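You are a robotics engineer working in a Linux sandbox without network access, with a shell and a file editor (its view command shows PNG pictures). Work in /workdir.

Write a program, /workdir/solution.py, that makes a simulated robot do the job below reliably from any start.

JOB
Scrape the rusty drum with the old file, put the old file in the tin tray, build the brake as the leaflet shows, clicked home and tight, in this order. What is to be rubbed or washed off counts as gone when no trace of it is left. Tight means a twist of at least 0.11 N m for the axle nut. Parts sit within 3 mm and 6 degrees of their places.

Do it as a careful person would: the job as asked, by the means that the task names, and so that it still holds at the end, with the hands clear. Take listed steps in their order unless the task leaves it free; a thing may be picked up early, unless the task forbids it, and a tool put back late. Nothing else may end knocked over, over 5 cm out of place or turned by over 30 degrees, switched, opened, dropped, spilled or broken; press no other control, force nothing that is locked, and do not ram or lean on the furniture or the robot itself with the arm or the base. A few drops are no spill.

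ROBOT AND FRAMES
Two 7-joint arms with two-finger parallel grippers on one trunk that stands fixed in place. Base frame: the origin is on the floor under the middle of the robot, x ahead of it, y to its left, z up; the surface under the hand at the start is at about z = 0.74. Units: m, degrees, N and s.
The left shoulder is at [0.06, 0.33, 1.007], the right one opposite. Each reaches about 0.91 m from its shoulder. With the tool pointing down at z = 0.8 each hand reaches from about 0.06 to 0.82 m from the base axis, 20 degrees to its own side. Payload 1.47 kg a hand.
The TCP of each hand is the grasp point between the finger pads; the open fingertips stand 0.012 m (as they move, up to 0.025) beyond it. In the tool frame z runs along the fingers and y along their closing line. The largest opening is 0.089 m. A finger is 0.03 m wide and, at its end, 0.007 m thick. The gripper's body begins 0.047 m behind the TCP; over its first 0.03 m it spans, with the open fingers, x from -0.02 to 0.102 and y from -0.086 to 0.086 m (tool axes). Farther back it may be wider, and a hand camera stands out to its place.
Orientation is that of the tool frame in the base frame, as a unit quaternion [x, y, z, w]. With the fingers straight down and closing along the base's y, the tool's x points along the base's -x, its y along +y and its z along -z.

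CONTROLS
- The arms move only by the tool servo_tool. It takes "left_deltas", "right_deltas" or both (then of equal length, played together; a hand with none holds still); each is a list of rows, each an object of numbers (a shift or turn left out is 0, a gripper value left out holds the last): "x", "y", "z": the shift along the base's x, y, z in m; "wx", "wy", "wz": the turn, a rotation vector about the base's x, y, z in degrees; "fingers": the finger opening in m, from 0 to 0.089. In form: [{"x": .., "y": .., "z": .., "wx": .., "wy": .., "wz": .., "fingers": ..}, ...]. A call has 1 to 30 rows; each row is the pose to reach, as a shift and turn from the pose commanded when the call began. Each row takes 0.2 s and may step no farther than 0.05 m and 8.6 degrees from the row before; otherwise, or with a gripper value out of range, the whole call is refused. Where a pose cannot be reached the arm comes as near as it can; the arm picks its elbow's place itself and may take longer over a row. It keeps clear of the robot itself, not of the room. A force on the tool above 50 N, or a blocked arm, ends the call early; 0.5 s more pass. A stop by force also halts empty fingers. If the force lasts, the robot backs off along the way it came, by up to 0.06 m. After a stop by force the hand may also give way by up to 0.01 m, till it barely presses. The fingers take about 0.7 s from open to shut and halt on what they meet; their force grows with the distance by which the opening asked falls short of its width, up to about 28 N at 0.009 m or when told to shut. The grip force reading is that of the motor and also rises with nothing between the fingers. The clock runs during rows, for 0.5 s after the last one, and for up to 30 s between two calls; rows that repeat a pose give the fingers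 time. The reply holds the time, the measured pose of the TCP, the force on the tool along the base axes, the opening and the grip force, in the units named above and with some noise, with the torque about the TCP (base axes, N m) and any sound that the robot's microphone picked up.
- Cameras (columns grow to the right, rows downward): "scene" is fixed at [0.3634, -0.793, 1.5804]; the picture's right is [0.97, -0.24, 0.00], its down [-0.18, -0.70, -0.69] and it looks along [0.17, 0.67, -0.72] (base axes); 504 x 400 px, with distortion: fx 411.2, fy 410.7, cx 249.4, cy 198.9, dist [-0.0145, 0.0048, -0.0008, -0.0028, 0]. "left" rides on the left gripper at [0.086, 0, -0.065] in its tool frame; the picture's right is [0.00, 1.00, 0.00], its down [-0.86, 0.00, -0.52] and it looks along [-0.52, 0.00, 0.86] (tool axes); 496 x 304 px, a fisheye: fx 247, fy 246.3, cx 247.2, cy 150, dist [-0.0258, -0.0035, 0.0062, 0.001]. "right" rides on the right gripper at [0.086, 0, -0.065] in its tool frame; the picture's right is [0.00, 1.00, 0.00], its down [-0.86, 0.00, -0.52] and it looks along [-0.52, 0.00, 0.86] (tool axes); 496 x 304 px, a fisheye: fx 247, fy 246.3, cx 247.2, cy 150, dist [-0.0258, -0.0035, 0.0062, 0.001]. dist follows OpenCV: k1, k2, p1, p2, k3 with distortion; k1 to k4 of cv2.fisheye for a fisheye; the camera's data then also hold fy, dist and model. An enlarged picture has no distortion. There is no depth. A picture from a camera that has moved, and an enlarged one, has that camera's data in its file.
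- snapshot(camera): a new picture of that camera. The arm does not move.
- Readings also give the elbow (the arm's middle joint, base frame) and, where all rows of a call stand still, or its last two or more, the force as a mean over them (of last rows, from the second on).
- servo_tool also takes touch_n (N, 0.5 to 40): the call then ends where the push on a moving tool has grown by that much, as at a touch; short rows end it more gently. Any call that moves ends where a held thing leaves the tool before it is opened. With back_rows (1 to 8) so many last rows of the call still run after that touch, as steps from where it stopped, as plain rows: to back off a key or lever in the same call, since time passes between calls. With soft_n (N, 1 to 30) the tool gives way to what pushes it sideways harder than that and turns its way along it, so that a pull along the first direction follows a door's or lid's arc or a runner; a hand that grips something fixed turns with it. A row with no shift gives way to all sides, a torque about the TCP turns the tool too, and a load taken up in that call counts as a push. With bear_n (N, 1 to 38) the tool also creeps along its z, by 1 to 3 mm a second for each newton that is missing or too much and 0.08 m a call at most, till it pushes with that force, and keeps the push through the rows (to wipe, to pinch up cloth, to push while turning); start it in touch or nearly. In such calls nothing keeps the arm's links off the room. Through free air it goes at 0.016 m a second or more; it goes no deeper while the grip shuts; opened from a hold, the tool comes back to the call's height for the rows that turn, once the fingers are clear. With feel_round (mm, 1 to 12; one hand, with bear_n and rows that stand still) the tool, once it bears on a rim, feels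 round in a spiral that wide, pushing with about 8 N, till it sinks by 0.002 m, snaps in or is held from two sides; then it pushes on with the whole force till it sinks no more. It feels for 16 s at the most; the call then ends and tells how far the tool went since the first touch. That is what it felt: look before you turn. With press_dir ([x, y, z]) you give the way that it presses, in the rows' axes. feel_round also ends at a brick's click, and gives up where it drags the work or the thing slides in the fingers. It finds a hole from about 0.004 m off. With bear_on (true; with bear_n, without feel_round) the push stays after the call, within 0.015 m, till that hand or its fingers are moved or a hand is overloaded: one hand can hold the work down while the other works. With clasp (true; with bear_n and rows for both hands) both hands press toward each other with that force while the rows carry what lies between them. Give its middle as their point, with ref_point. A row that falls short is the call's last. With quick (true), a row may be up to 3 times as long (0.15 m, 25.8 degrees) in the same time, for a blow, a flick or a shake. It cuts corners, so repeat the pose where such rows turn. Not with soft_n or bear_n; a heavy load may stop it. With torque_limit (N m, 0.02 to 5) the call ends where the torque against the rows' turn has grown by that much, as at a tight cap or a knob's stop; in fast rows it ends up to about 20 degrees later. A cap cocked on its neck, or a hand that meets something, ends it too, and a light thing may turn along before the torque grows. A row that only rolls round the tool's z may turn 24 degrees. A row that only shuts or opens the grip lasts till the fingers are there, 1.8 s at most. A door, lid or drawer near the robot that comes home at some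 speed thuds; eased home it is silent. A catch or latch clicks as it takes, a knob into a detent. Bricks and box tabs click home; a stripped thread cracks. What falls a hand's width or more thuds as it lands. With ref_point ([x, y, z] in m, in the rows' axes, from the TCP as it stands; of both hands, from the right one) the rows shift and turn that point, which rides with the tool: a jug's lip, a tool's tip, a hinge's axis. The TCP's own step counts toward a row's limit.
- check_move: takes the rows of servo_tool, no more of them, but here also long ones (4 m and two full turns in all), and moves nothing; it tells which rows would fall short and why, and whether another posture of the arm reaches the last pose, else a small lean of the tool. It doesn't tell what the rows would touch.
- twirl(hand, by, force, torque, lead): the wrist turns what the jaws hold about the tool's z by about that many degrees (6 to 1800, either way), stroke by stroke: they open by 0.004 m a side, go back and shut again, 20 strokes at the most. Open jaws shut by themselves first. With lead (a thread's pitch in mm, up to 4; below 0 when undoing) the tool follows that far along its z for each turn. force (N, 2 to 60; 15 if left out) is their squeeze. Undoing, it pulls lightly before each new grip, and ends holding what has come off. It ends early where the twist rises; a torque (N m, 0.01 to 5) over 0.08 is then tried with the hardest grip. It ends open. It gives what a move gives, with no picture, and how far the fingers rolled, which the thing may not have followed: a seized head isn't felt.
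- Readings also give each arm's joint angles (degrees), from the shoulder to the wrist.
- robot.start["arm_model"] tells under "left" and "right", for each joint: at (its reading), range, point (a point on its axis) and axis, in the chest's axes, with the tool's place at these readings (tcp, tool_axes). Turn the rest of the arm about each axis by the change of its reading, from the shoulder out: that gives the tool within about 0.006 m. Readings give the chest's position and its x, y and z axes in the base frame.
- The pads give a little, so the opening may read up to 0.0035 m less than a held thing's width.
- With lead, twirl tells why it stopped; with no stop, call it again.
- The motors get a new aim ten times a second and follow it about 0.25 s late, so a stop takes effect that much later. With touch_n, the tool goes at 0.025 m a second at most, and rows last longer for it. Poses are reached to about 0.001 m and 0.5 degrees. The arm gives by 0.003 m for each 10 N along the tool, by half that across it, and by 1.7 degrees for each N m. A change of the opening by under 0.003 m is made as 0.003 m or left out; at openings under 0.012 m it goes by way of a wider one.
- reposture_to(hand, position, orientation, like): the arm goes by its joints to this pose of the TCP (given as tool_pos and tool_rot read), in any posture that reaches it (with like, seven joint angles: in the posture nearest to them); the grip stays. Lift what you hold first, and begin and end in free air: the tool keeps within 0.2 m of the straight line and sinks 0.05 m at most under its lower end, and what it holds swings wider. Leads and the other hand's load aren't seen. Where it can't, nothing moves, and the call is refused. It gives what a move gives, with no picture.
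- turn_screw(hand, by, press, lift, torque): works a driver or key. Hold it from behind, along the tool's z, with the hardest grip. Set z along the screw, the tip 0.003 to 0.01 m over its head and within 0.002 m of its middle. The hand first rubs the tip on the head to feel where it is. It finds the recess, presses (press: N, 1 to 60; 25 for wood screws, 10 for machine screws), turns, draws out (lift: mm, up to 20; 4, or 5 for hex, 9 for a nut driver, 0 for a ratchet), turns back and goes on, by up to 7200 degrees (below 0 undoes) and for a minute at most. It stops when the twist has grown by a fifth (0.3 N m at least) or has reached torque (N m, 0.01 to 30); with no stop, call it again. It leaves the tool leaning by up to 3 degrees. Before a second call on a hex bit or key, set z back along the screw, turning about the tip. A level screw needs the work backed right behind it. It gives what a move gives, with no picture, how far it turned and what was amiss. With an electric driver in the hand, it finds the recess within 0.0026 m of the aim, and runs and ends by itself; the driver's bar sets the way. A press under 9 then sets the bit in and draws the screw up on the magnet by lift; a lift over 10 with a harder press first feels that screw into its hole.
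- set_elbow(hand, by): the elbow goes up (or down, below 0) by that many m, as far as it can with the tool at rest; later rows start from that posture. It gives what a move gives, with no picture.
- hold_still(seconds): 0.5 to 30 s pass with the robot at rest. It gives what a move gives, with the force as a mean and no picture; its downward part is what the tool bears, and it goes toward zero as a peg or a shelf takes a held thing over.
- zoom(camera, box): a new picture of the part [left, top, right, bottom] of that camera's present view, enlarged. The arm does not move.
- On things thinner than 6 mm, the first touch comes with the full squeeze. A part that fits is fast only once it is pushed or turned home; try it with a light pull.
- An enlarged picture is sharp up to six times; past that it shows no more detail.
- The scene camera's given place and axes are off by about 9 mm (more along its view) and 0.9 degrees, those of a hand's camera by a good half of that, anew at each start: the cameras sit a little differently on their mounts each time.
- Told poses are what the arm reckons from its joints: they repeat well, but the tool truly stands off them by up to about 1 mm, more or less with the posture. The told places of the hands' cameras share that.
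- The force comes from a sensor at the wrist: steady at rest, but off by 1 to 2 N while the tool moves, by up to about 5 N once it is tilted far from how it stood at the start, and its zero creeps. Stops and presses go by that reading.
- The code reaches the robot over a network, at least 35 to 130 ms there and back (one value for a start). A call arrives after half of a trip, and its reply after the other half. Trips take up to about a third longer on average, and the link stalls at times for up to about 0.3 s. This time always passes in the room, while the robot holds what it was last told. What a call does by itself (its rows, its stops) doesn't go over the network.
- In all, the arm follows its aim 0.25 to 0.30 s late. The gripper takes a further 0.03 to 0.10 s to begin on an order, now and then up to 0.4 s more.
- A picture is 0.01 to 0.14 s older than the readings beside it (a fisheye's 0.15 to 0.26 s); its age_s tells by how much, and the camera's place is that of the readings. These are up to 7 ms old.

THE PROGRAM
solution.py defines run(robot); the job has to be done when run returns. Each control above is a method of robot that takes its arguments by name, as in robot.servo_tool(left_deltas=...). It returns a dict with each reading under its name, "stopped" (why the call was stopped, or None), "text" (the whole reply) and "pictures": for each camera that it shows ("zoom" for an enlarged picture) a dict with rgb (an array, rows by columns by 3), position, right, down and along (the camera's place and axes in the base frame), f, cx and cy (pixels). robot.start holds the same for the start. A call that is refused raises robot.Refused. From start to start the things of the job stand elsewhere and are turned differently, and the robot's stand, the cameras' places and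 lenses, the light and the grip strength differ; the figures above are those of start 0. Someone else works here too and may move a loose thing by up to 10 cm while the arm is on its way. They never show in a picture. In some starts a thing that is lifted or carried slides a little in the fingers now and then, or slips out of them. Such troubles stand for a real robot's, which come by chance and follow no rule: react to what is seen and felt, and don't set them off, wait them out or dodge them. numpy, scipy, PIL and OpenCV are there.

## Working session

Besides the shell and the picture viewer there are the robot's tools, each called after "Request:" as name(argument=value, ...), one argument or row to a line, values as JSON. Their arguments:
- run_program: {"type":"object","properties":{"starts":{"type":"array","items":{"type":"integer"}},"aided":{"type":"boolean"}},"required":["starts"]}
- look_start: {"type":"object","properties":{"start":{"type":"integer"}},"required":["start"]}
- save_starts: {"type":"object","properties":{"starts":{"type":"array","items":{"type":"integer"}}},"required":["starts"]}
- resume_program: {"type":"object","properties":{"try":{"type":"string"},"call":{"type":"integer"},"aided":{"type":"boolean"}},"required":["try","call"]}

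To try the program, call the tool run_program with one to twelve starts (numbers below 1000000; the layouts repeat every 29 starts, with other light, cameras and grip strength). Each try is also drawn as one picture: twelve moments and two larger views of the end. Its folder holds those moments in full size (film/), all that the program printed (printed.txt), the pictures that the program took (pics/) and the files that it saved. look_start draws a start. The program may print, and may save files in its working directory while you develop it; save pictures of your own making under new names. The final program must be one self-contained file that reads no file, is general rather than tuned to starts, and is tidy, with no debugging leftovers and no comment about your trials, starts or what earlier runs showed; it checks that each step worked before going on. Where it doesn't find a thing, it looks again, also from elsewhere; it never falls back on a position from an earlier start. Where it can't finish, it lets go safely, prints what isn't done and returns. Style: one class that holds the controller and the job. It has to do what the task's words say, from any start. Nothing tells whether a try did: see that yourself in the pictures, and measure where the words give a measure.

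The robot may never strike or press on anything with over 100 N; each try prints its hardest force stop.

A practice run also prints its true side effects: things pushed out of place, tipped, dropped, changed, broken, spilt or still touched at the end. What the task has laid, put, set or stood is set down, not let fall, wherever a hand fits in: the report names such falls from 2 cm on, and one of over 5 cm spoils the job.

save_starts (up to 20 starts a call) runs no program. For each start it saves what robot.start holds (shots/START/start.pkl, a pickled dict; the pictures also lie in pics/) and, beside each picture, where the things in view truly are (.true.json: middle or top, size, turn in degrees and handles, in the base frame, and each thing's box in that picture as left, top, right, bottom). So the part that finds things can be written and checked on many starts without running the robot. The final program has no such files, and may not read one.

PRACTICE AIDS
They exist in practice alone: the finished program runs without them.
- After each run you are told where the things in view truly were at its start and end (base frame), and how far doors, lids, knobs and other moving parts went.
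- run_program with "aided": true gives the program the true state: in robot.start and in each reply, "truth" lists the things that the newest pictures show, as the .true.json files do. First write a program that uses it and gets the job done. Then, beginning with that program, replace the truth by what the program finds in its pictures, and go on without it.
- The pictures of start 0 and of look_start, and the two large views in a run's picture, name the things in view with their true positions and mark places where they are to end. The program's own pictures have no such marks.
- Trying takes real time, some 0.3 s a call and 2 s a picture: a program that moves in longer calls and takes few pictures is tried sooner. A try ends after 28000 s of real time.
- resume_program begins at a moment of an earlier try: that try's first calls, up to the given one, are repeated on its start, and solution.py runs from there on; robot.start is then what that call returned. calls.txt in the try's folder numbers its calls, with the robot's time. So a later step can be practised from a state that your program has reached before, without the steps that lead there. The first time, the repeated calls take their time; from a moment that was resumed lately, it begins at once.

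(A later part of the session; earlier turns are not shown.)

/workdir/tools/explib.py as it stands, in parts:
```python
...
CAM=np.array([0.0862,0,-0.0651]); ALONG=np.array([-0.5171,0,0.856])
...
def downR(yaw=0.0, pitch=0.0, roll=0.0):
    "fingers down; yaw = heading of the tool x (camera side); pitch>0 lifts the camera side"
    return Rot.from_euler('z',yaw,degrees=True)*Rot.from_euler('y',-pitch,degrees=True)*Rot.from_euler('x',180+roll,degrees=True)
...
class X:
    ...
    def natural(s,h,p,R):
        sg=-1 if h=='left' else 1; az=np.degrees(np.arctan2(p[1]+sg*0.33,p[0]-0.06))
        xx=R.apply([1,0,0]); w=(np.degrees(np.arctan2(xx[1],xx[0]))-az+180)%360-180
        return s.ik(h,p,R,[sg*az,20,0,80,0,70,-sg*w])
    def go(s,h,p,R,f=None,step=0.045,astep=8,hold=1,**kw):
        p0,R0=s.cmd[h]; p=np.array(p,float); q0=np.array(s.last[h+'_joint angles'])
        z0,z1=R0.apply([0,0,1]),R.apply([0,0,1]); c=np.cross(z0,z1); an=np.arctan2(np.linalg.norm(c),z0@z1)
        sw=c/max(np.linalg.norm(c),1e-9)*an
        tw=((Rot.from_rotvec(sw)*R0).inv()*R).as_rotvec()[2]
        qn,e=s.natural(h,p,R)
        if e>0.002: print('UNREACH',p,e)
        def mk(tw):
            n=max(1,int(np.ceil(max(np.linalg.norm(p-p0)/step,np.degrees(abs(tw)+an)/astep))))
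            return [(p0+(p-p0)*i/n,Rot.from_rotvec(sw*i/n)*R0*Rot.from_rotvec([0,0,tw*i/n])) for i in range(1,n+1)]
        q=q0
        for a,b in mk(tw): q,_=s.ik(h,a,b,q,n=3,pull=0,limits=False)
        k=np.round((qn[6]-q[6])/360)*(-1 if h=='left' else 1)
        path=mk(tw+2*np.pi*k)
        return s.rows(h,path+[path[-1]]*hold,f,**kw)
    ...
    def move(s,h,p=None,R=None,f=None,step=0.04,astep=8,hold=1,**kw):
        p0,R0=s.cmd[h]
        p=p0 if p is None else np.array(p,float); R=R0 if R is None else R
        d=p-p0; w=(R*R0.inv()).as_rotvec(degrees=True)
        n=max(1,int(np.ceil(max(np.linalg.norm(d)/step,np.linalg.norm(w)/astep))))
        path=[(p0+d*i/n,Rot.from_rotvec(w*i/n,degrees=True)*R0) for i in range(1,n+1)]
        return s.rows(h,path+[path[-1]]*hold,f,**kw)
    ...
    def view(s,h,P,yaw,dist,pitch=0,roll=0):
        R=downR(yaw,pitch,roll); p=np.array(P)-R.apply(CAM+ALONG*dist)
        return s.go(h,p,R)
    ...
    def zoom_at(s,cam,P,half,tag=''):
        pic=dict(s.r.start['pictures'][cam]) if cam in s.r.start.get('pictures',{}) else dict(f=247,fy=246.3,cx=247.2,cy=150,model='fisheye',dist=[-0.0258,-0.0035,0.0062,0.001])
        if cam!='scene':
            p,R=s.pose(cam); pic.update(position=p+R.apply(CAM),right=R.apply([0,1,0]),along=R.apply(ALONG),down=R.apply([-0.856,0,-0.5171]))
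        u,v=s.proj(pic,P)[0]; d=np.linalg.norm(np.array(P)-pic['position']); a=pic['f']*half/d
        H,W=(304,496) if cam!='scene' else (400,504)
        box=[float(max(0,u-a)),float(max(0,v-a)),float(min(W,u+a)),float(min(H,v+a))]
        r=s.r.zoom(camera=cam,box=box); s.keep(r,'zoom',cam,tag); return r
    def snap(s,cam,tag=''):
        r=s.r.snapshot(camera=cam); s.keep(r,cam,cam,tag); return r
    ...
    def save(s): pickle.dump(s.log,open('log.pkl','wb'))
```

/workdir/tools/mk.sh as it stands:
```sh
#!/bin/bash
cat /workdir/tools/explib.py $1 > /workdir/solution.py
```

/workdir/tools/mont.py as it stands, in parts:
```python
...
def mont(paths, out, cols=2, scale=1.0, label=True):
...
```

View /workdir/view/a.png

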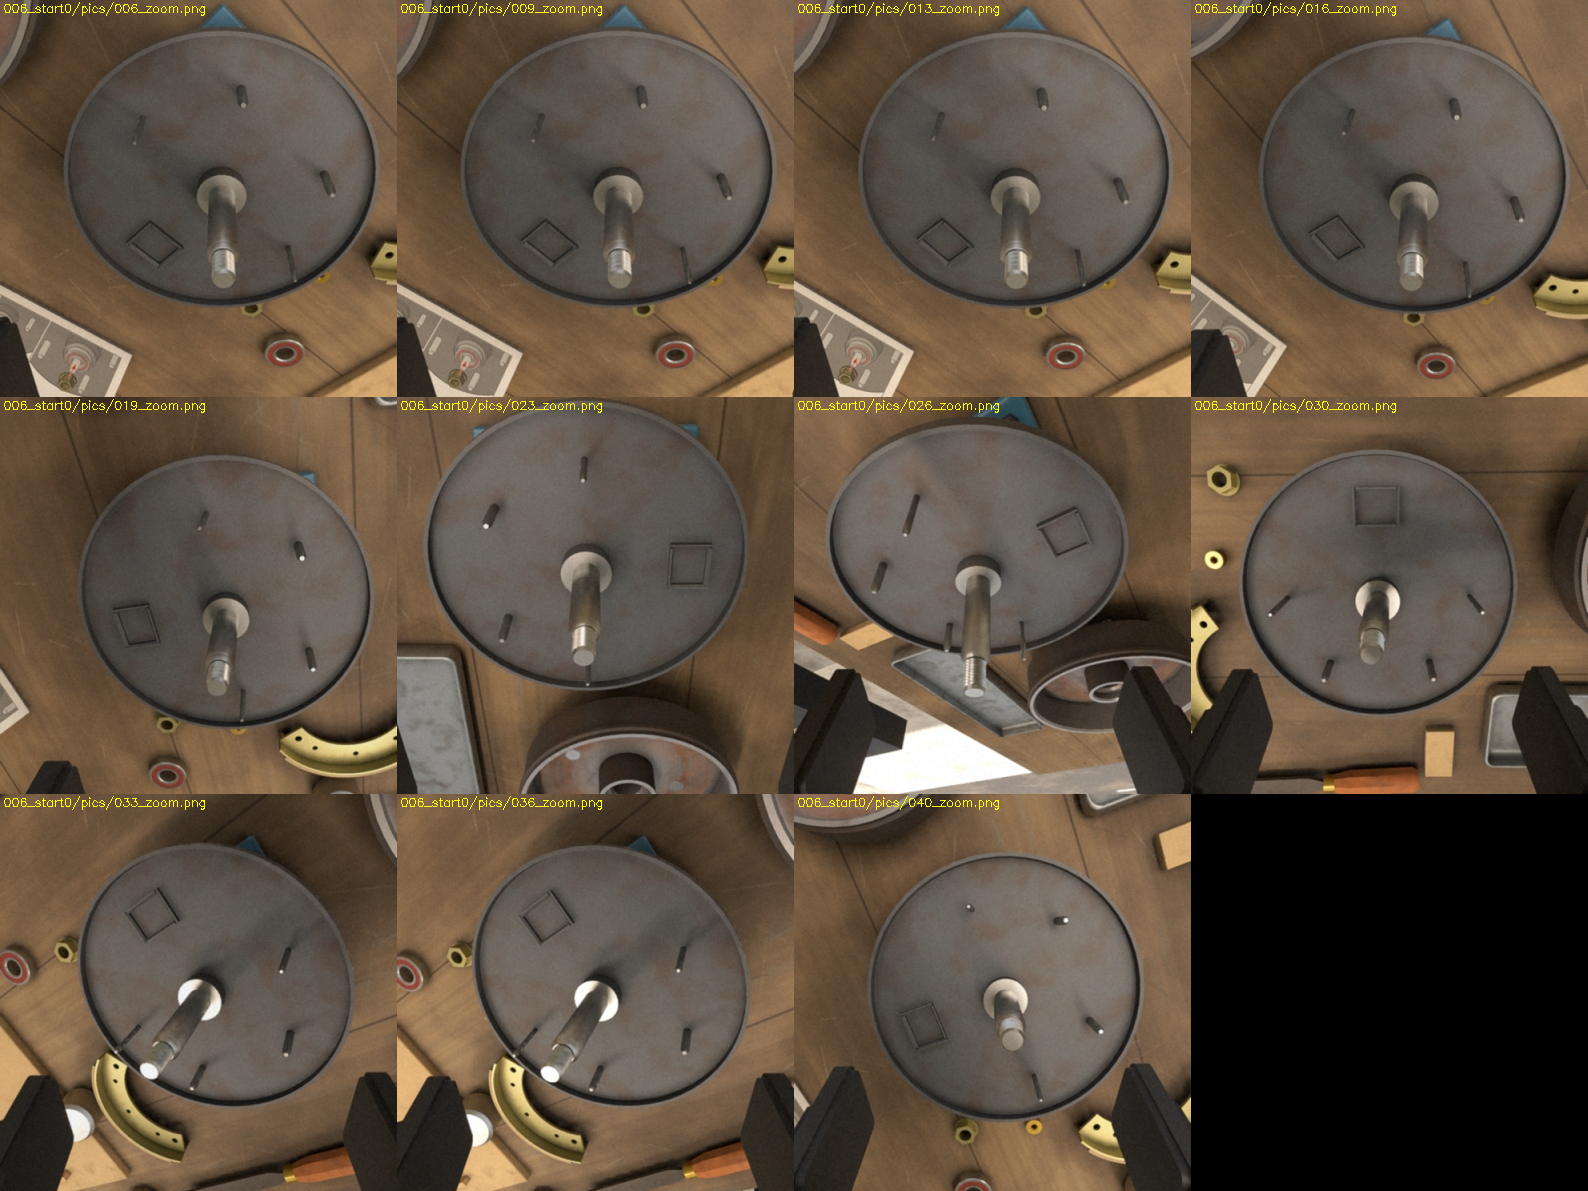

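```bash
cd /workdir; cat > tools/geo.py <<'EOF'
import numpy as np, cv2, pickle
from scipy.spatial.transform import Rotation as Rot
np.set_printoptions(precision=4,suppress=True,linewidth=170)
def proj(pic,P):
    P=np.asarray(P,float); sh=P.shape[:-1]; P=P.reshape(-1,3)-pic['position']
    q=np.stack([P@pic['right'],P@pic['down'],P@pic['along']],1)
    if pic.get('model')=='fisheye':
        r=np.hypot(q[:,0],q[:,1]); th=np.arctan2(r,q[:,2]); k=pic['dist']
        td=th*(1+k[0]*th**2+k[1]*th**4+k[2]*th**6+k[3]*th**8)/np.maximum(r,1e-9)
        uv=np.stack([pic['cx']+pic['f']*q[:,0]*td,pic['cy']+pic['fy']*q[:,1]*td],1)
    else:
        x,y=q[:,0]/q[:,2],q[:,1]/q[:,2]
        if pic.get('model')=='radial':
            k=pic['dist']; r2=x*x+y*y; g=1+k[0]*r2+k[1]*r2**2+k[4]*r2**3
            x,y=x*g+2*k[2]*x*y+k[3]*(r2+2*x*x),y*g+k[2]*(r2+2*y*y)+2*k[3]*x*y
        uv=np.stack([pic['cx']+pic['f']*x,pic['cy']+pic.get('fy',pic['f'])*y],1)
    return uv.reshape(*sh,2)
def ortho(pic,c,half,res,z):
    "picture up = +x, left = +y"
    hx,hy=(half,half) if np.isscalar(half) else half
    xs=c[0]+hx-np.arange(int(2*hx/res))*res; ys=c[1]+hy-np.arange(int(2*hy/res))*res
    P=np.stack(np.broadcast_arrays(xs[:,None],ys[None,:],z),-1)
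    uv=proj(pic,P).astype(np.float32)
    return cv2.remap(pic['rgb'],uv[...,0],uv[...,1],cv2.INTER_CUBIC)
def bgr(a): return np.ascontiguousarray(a[...,::-1])
EOF
python3 - <<'EOF'
import sys; sys.path.insert(0,'/workdir/tools')
from geo import *; from mont import mont
ims=[]
for s in range(20):
    st=pickle.load(open(f'/workdir/shots/{s}/start.pkl','rb'))
    a=ortho(st['pictures']['right'],(0.6,0.05),(0.4,0.6),0.0025,0.79); b=ortho(st['pictures']['left'],(0.6,0.05),(0.4,0.6),0.0025,0.75)
    a[:,:240]=b[:,:240]; a=bgr(a)
    for sy in(0.33,-0.33): cv2.circle(a,(int((0.65-sy)/0.0025),int((1.0-0.06)/0.0025)),int(0.715/0.0025),(0,255,0) if sy>0 else (0,0,255),1)
    cv2.putText(a,str(s),(5,20),0,0.7,(0,255,255),2); ims.append(a)
mont(ims,'/workdir/view/a.png',4)
EOF
```

```text
(no output)
```

View /workdir/view/a.png

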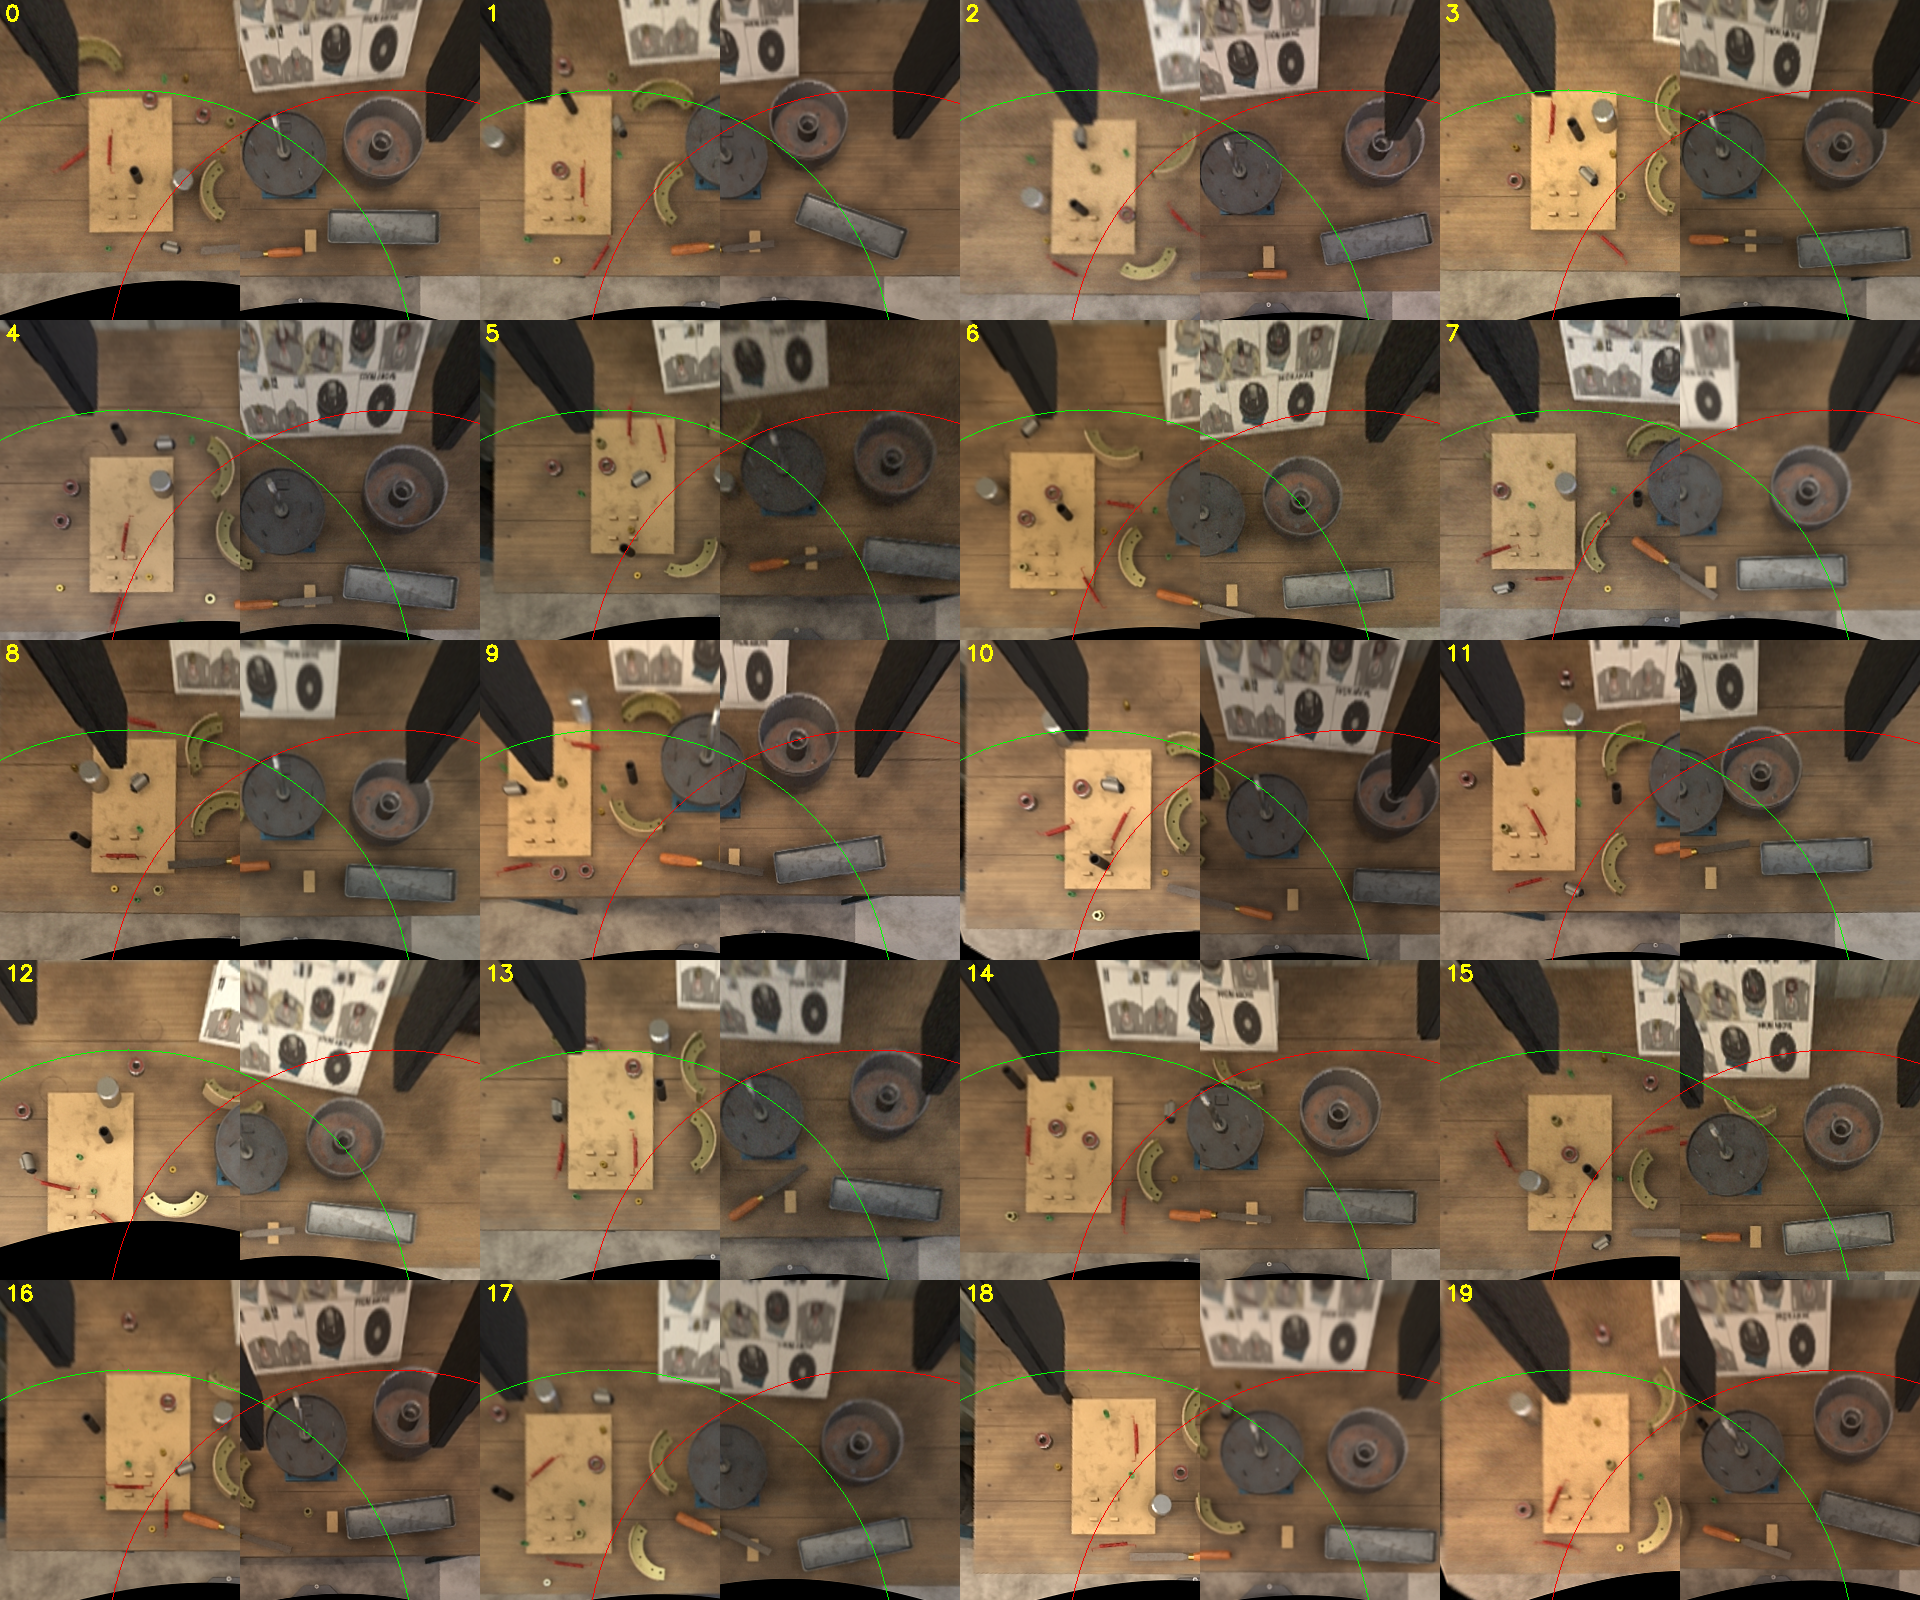

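```bash
cd /workdir; cat >> tools/geo.py <<'EOF'
def rays(pic,uv):
    "unit rays in camera axes"
    uv=np.asarray(uv,float).reshape(-1,2)
    x=(uv[:,0]-pic['cx'])/pic['f']; y=(uv[:,1]-pic['cy'])/pic.get('fy',pic['f'])
    if pic.get('model')=='fisheye':
        td=np.hypot(x,y); th=td.copy(); k=pic['dist']
        for _ in range(6): th=td/(1+k[0]*th**2+k[1]*th**4+k[2]*th**6+k[3]*th**8)
        s=np.sin(th)/np.maximum(td,1e-9); return np.stack([x*s,y*s,np.cos(th)],1)
    d=np.stack([x,y,np.ones_like(x)],1); return d/np.linalg.norm(d,axis=1)[:,None]
def axes(pic): return np.stack([pic['right'],pic['down'],pic['along']],1)
def fixed(pic,d):
    A=axes(pic); B=A@Rot.from_rotvec(d[3:6]).as_matrix()
    q=dict(pic); q.update(position=pic['position']+A@d[:3],right=B[:,0],down=B[:,1],along=B[:,2]); return q
def hit(pic,uv,z):
    d=rays(pic,uv)@axes(pic).T; t=(z-pic['position'][2])/d[:,2]; return pic['position']+d*t[:,None]
EOF
cat > c1.py <<'EOF'
import sys; sys.path.insert(0,'/workdir/tools')
from geo import *; from scipy.optimize import least_squares
log=pickle.load(open(sys.argv[1],'rb'))
for e in log[:0]:
    L=e['last']; h=e['cam']; R=Rot.from_quat(L[h+'_tool_rot']).as_matrix(); p=e['pic']
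    print(R.T@(p['position']-L[h+'_tool_pos']),R.T@p['along'])
def calib(pics,c,z=0.74,res=0.001,half=0.25):
    sift=cv2.SIFT_create(contrastThreshold=0.01); F=[]
    for p in pics:
        o=cv2.cvtColor(ortho(p,c,half,res,z),cv2.COLOR_RGB2GRAY)
        k,d=sift.detectAndCompute(o,cv2.erode((o>0).astype(np.uint8),np.ones((15,15)))); xy=np.array([q.pt for q in k])
        P=np.stack([c[0]+half-xy[:,1]*res,c[1]+half-xy[:,0]*res,np.full(len(xy),z)],1)
        F.append((P,rays(p,proj(p,P)),d))
    M=[]
    for i in range(len(pics)):
        for j in range(i):
            m=cv2.BFMatcher().knnMatch(F[i][2],F[j][2],k=2)
            for a,b in m:
                if a.distance<0.7*b.distance and np.linalg.norm(F[i][0][a.queryIdx]-F[j][0][a.trainIdx])<0.02: M.append((i,j,F[i][1][a.queryIdx],F[j][1][a.trainIdx]))
    I,J=np.array([m[0] for m in M]),np.array([m[1] for m in M]); A,B=np.array([m[2] for m in M]),np.array([m[3] for m in M])
    AX=np.array([axes(p) for p in pics]); PO=np.array([p['position'] for p in pics])
    def f(x):
        R=AX@Rot.from_rotvec(x[3:6]).as_matrix(); O=PO+AX@x[:3]
        a=np.einsum('nij,nj->ni',R[I],A); b=np.einsum('nij,nj->ni',R[J],B)
        pa=O[I]+a*((x[6]-O[I][:,2])/a[:,2])[:,None]; pb=O[J]+b*((x[6]-O[J][:,2])/b[:,2])[:,None]
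        return np.r_[((pa-pb)[:,:2]*1e3).ravel()]
    x=np.r_[np.zeros(6),z]
    for sc in (3,1,0.4): x=least_squares(f,x,loss='cauchy',f_scale=sc,x_scale=1e-3).x
    r=np.linalg.norm(f(x).reshape(-1,2),axis=1)
    print(len(M),(r<1).sum(),'mm',x[:3]*1e3,'deg',np.degrees(x[3:6]),'z',x[6],'med',np.median(r[r<1.5]))
    return x
c=eval(sys.argv[2])
for h in('left','right'):
    raw=[e['pic'] for e in log if 'model' in e['pic'] and e['tag']=='cal' and e['cam']==h]; zm=[e['pic'] for e in log if 'model' not in e['pic'] and e['tag']=='cal' and e['cam']==h]
    if raw:
        calib(raw,c); calib(raw[::2],c); calib(raw[1::2],c)
    if zm:
        calib(zm,c,res=0.0006,half=0.2); calib(zm[::2],c,res=0.0006,half=0.2); calib(zm[1::2],c,res=0.0006,half=0.2)
EOF
time python3 c1.py runs/006_start0/log.pkl "(0.62,-0.07)"
```

```text
1382 410 mm [ 1.0896 -1.7914 -1.5317] deg [-0.7656 -0.2488  0.625 ] z 0.7580287151920699 med 0.6924832678326894
328 76 mm [-0.2798 -3.0964 -2.1218] deg [-0.9281 -0.119   0.9022] z 0.7576981733573964 med 0.7066640338045294
178 54 mm [-0.9297 -1.035  -5.5565] deg [-0.8326 -0.0372  0.8965] z 0.7610240615271961 med 0.5798142594245825
1271 307 mm [-2.3852 -2.1919 -3.1091] deg [-0.6341  0.2873 -0.0502] z 0.7542896284520091 med 0.7682859131832876
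287 55 mm [ 1.4977  0.6465 -1.6219] deg [-0.1733 -0.2159  0.573 ] z 0.7502290579268147 med 0.8130712510307352
121 27 mm [-28.1779   4.2318  -9.0487] deg [ -0.6706   6.1081 -13.8681] z 0.7615089443820133 med 0.5079773689442463
real	0m7.522s
user	0m13.911s
sys	0m0.377s
```

```bash
cd /workdir; cat > e1.py <<'EOF'
def run(robot):
    x=X(robot)
    x.go('right',[0.35,-0.40,1.1],downR(90))
    x.go('left',[0.45,0.15,1.1],downR(-90))
    for h,T,az in(('left',[0.52,0.27,0.755],-8),('right',[0.50,-0.25,0.76],10)):
        for yaw,d,pitch,roll in [(-135,.24,0,0),(-90,.24,0,0),(-45,.24,0,0),(0,.24,0,0),(45,.24,0,0),(90,.24,0,0),(135,.24,0,0),(90,.22,25,0),(0,.22,25,0),(-90,.22,25,0),(0,.22,0,20),(0,.22,0,-20)]:
            x.view(h,T,yaw+az,d,pitch,roll)
            x.snap(h,'cal'); r=x.zoom_at(h,T,0.11,'cal')
        x.go(h,[0.35,0.40 if h=='left' else -0.4,1.05],downR(0))
    parts={'shoe':([0.519,0.121,0.755],0.085,0.2),'cyl':([0.383,0.226,0.751],0.035,0.18),'hd':([0.382,0.384,0.747],0.02,0.16),'rs1':([0.625,0.371,0.757],0.065,0.18),'rs2':([0.607,0.473,0.751],0.065,0.18),
      'spacer':([0.554,0.305,0.772],0.03,0.18),'cap':([0.541,0.197,0.764],0.04,0.18),'bear':([0.719,0.141,0.746],0.03,0.18),'nut':([0.701,0.071,0.746],0.02,0.22),'ret':([0.633,0.089,0.744],0.02,0.22),'rests':([0.49,0.36,0.757],0.07,0.2),'file':([0.381,0.027,0.752],0.14,0.25)}
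    for n,(P,half,d) in parts.items():
        far=P[0]>0.6
        for yaw,pitch in ([(100,20),(0,30),(-110,20)] if far else [(120,-5),(0,30),(-90,0)]):
            R=downR(yaw,pitch); p=np.array(P)-R.apply(CAM+ALONG*d)
            if x.natural('left',p,R)[1]>0.002: print('skip',n,yaw); continue
            if x.cmd['left'][0][2]<0.9: x.move('left',x.cmd['left'][0]*[1,1,0]+[0,0,0.9])
            x.go('left',p*[1,1,0]+[0,0,max(0.9,p[2])],R,hold=0); x.go('left',p,R); x.zoom_at('left',P,half,n)
    x.go('left',[0.35,0.40,1.05],downR(0))
    P=[0.646,-0.298,0.78]
    for yaw,pitch in [(100,20),(0,30),(-110,20)]:
        x.view('right',P,yaw,0.28,pitch); x.zoom_at('right',P,0.11,'drum')
    x.save()
EOF
tools/mk.sh e1.py
```

```text
(no output)
```

Request:
run_program(
  starts=[0],
  aided=true,
)

```text
start 0: the program ran to its end; ended at 322 s after 212 calls; force stops 0; side effects: none; picture: runs/007_start0/film.png
truly, at the start (base frame, m): old file middle [0.381, 0.027, 0.752], turned 93.0 degrees; rusty drum middle [0.646, -0.298, 0.776], turned -160.0 degrees; tray top [0.452, -0.317, 0.744], turned -91.0 degrees; new brake shoe middle [0.519, 0.121, 0.755], turned 91.0 degrees; hold-down spring middle [0.382, 0.384, 0.747], turned 152.0 degrees; wheel bearing middle [0.719, 0.141, 0.746], turned -75.0 degrees; new brake shoe middle [0.864, 0.411, 0.755], turned -9.0 degrees; wheel bearing middle [0.748, 0.273, 0.758], turned 2.0 degrees; bearing spacer middle [0.554, 0.305, 0.772], turned 59.0 degrees; wheel cylinder middle [0.383, 0.226, 0.751], turned -105.0 degrees; return spring middle [0.625, 0.371, 0.757], turned 177.0 degrees; spring retainer middle [0.818, 0.184, 0.744], turned 71.0 degrees; return spring middle [0.607, 0.473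, 0.751], turned 124.0 degrees; axle nut middle [0.701, 0.071, 0.746], turned 26.0 degrees; grease cap middle [0.541, 0.197, 0.764], turned 92.0 degrees; tin tray middle [0.452, -0.317, 0.75], turned -91.0 degrees
truly, at the end (base frame, m): old file middle [0.381, 0.027, 0.752], turned 93.0 degrees; rusty drum middle [0.646, -0.298, 0.776], turned -160.0 degrees; tray top [0.452, -0.317, 0.744], turned -91.0 degrees; new brake shoe middle [0.519, 0.121, 0.755], turned 91.0 degrees; hold-down spring middle [0.382, 0.384, 0.747], turned 152.0 degrees; wheel bearing middle [0.719, 0.141, 0.746], turned -75.0 degrees; wheel bearing middle [0.748, 0.273, 0.758], turned 2.0 degrees; bearing spacer middle [0.554, 0.305, 0.772], turned 59.0 degrees; wheel cylinder middle [0.383, 0.226, 0.751], turned -105.0 degrees; return spring middle [0.625, 0.371, 0.757], turned 177.0 degrees; return spring middle [0.607, 0.473, 0.751], turned 124.0 degrees; spring retainer middle [0.633, 0.089, 0.744], turned -108.0 degrees; axle nut middle [0.701, 0.071, 0.746], turned 26.0 degrees; grease cap middle [0.541, 0.197, 0.764], turned 92.0 degrees; tin tray middle [0.452, -0.317, 0.75], turned -91.0 degrees; leaflet middle [0.951, -0.16, 0.873], turned -84.0 degrees
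skip cyl 0
skip hd 0
skip bear 100
skip nut 100
SHORT ['time: 252.7', 'left hand out of reach, approached as far as the arm can: row 23 (row 23: joint 1 at its end (1 is at the shoulder); short by 0.002 m and 5.0 degrees)', "left joints allow a turn about the tool's z of: [260.0, -90.0]"]
SHORT ['time: 253.7', 'left hand out of reach, approached as far as the arm can: row 2 (row 2: joint 1 at its end (1 is at the shoulder); short by 0.003 m and 5.0 degrees)', "left joints allow a turn about the tool's z of: [260.0, -80.0]"]
```

```bash
cd /workdir; python3 - <<'EOF'
import sys; sys.path.insert(0,'/workdir/tools')
from geo import *; from mont import mont
log=pickle.load(open('runs/007_start0/log.pkl','rb'))
ims=[]
for i,e in enumerate(log):
    if e['tag']!='cal':
        a=bgr(e['pic']['rgb']); cv2.putText(a,f"{i} {e['tag']}",(4,18),0,0.6,(0,255,255),1); ims.append(a)
print(len(ims))
mont(ims[:12],'view/a.png',4); mont(ims[12:24],'view/b.png',4); mont(ims[24:],'view/c.png',4)
EOF
```

```text
35
```

View /workdir/view/a.png

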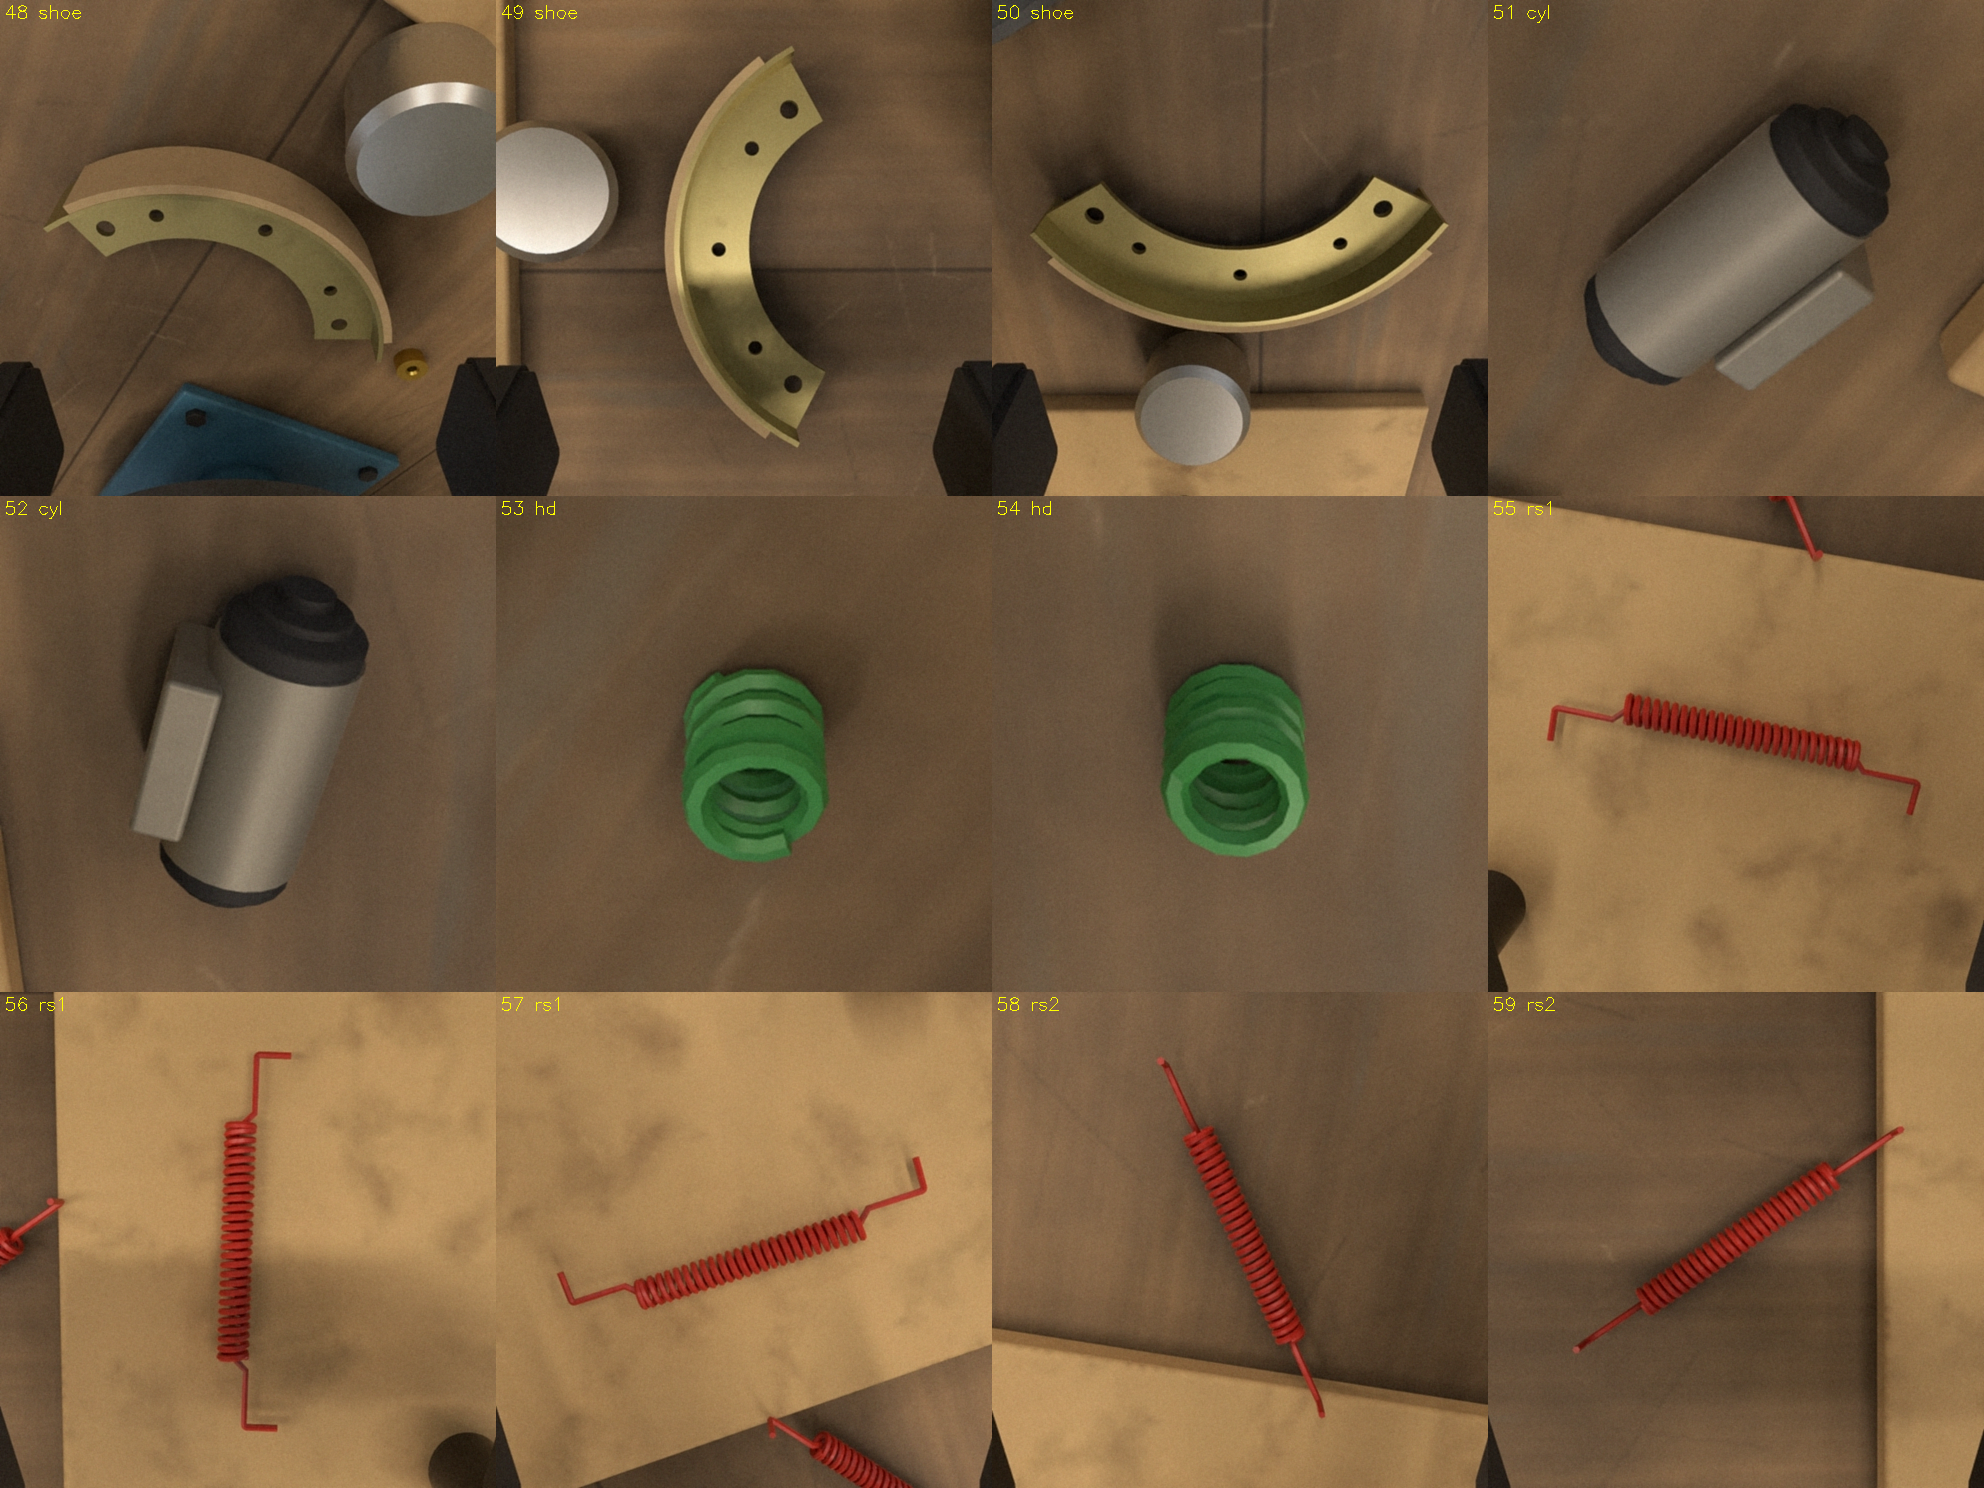

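```bash
cd /workdir; python3 - <<'EOF'
import sys; sys.path.insert(0,'/workdir/tools')
from geo import *; from mont import mont
log=pickle.load(open('runs/007_start0/log.pkl','rb'))
ims=[]
for i,e in enumerate(log):
    if i in (61,62,64,65,67,68,69,70,71,72,73,74,75,77,78,80,81,82):
        a=bgr(e['pic']['rgb']); cv2.putText(a,f"{i} {e['tag']}",(4,18),0,0.6,(0,255,255),1); ims.append(a)
mont(ims,'view/b.png',5,0.8)
for i,e in enumerate(log):
    if 'model' not in e['pic'] and i%2: print(i,e['tag'],e['last'][e['cam']+'_joint angles'],e['last']['time'])
EOF
```

```text
1 cal [77.2, -2.4, -66.0, 130.6, -2.6, 50.2, -130.1] 8.6
3 cal [79.0, 10.8, -69.0, 124.4, 12.9, 52.3, -95.5] 10.7
5 cal [75.4, 23.0, -70.3, 117.7, 25.9, 57.1, -61.2] 12.8
7 cal [74.1, 32.7, -75.9, 114.2, 36.3, 62.4, -26.2] 14.9
9 cal [75.9, 40.6, -83.8, 115.5, 44.7, 67.2, 9.9] 17.1
11 cal [80.9, 48.1, -92.3, 120.6, 51.5, 71.6, 47.8] 19.2
13 cal [86.4, 56.8, -98.9, 125.2, 57.6, 78.0, 89.0] 21.3
15 cal [95.8, 66.4, -91.1, 120.1, 45.8, 67.6, 66.2] 24.0
17 cal [121.5, 24.2, -108.3, 149.6, 59.1, 22.4, -44.0] 28.0
19 cal [113.3, -20.9, -115.4, 122.6, 7.0, 53.1, -105.3] 31.9
21 cal [154.8, -21.0, -130.3, 115.0, -40.1, 63.5, 37.7] 36.2
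23 cal [118.3, -27.6, -117.9, 116.8, -5.9, 53.2, -6.3] 38.1
25 cal [-7.6, -4.3, 14.1, 133.3, 1.4, 51.1, 130.6] 46.7
27 cal [-7.0, 0.8, 12.6, 127.6, -0.4, 51.7, 85.9] 48.8
29 cal [-6.8, 5.6, 14.2, 121.9, -1.7, 52.8, 43.4] 50.9
31 cal [-6.7, 7.7, 17.6, 119.6, -3.0, 53.2, 2.5] 53.0
33 cal [-7.2, 5.7, 21.2, 122.1, -2.8, 52.5, -39.4] 55.2
35 cal [-7.7, 1.0, 23.0, 127.5, -0.5, 51.7, -84.4] 57.3
37 cal [-7.0, -4.6, 20.8, 133.4, 2.1, 50.9, -132.7] 59.4
39 cal [-15.1, 6.7, 11.6, 124.9, 27.5, 57.9, -120.2] 62.1
41 cal [-15.3, -15.3, 29.7, 156.2, 24.7, 13.4, -17.8] 66.1
43 cal [-79.6, -33.8, 97.8, 125.7, 10.7, 53.7, 92.0] 70.0
45 cal [-134.8, -17.5, 128.5, 118.3, 37.9, 62.6, -37.2] 74.3
47 cal [-99.6, -21.2, 119.1, 120.4, -1.8, 52.7, 11.7] 76.5
49 shoe [120.0, 26.7, -81.9, 146.6, 41.5, 8.7, 4.6] 90.9
51 cyl [122.6, 51.6, -107.5, 153.3, 62.3, 63.3, 88.7] 105.0
53 hd [95.9, 41.8, -104.9, 154.0, 59.0, 55.5, 64.2] 122.0
55 rs1 [153.8, -37.4, -140.2, 94.8, -45.1, 70.0, 130.5] 139.4
57 rs1 [120.4, -66.8, -104.5, 84.4, -44.8, 80.0, -94.3] 152.9
59 rs2 [109.4, -22.0, -133.7, 136.5, -43.3, 1.8, 12.7] 169.4
61 spacer [132.9, -14.2, -131.7, 124.7, -8.6, 43.6, 126.1] 186.0
63 spacer [143.9, -16.3, -138.3, 119.9, -14.4, 48.7, -75.9] 198.6
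65 cap [101.9, 9.3, -86.6, 151.6, -27.6, -0.9, 45.6] 213.9
67 bear [159.0, -40.8, -136.1, 105.2, -75.7, 31.5, 71.3] 226.1
69 nut [161.8, -40.8, -127.7, 102.4, -73.6, 41.6, 73.6] 239.9
71 ret [175.5, -75.5, -89.0, 52.8, -81.5, 109.3, 93.3] 253.7
73 ret [148.3, -88.9, -79.0, 79.7, -73.1, 91.2, -59.8] 264.8
75 rests [67.2, -80.7, -80.7, 158.8, -101.5, 64.8, 52.4] 280.7
77 file [89.0, -19.6, -48.1, 144.0, -18.3, 46.0, 174.2] 294.7
79 file [111.2, 11.7, -66.5, 122.5, 13.7, 53.5, -53.3] 306.0
81 drum [-81.8, 41.9, 95.2, 124.9, -70.0, 45.5, 49.9] 317.6
```

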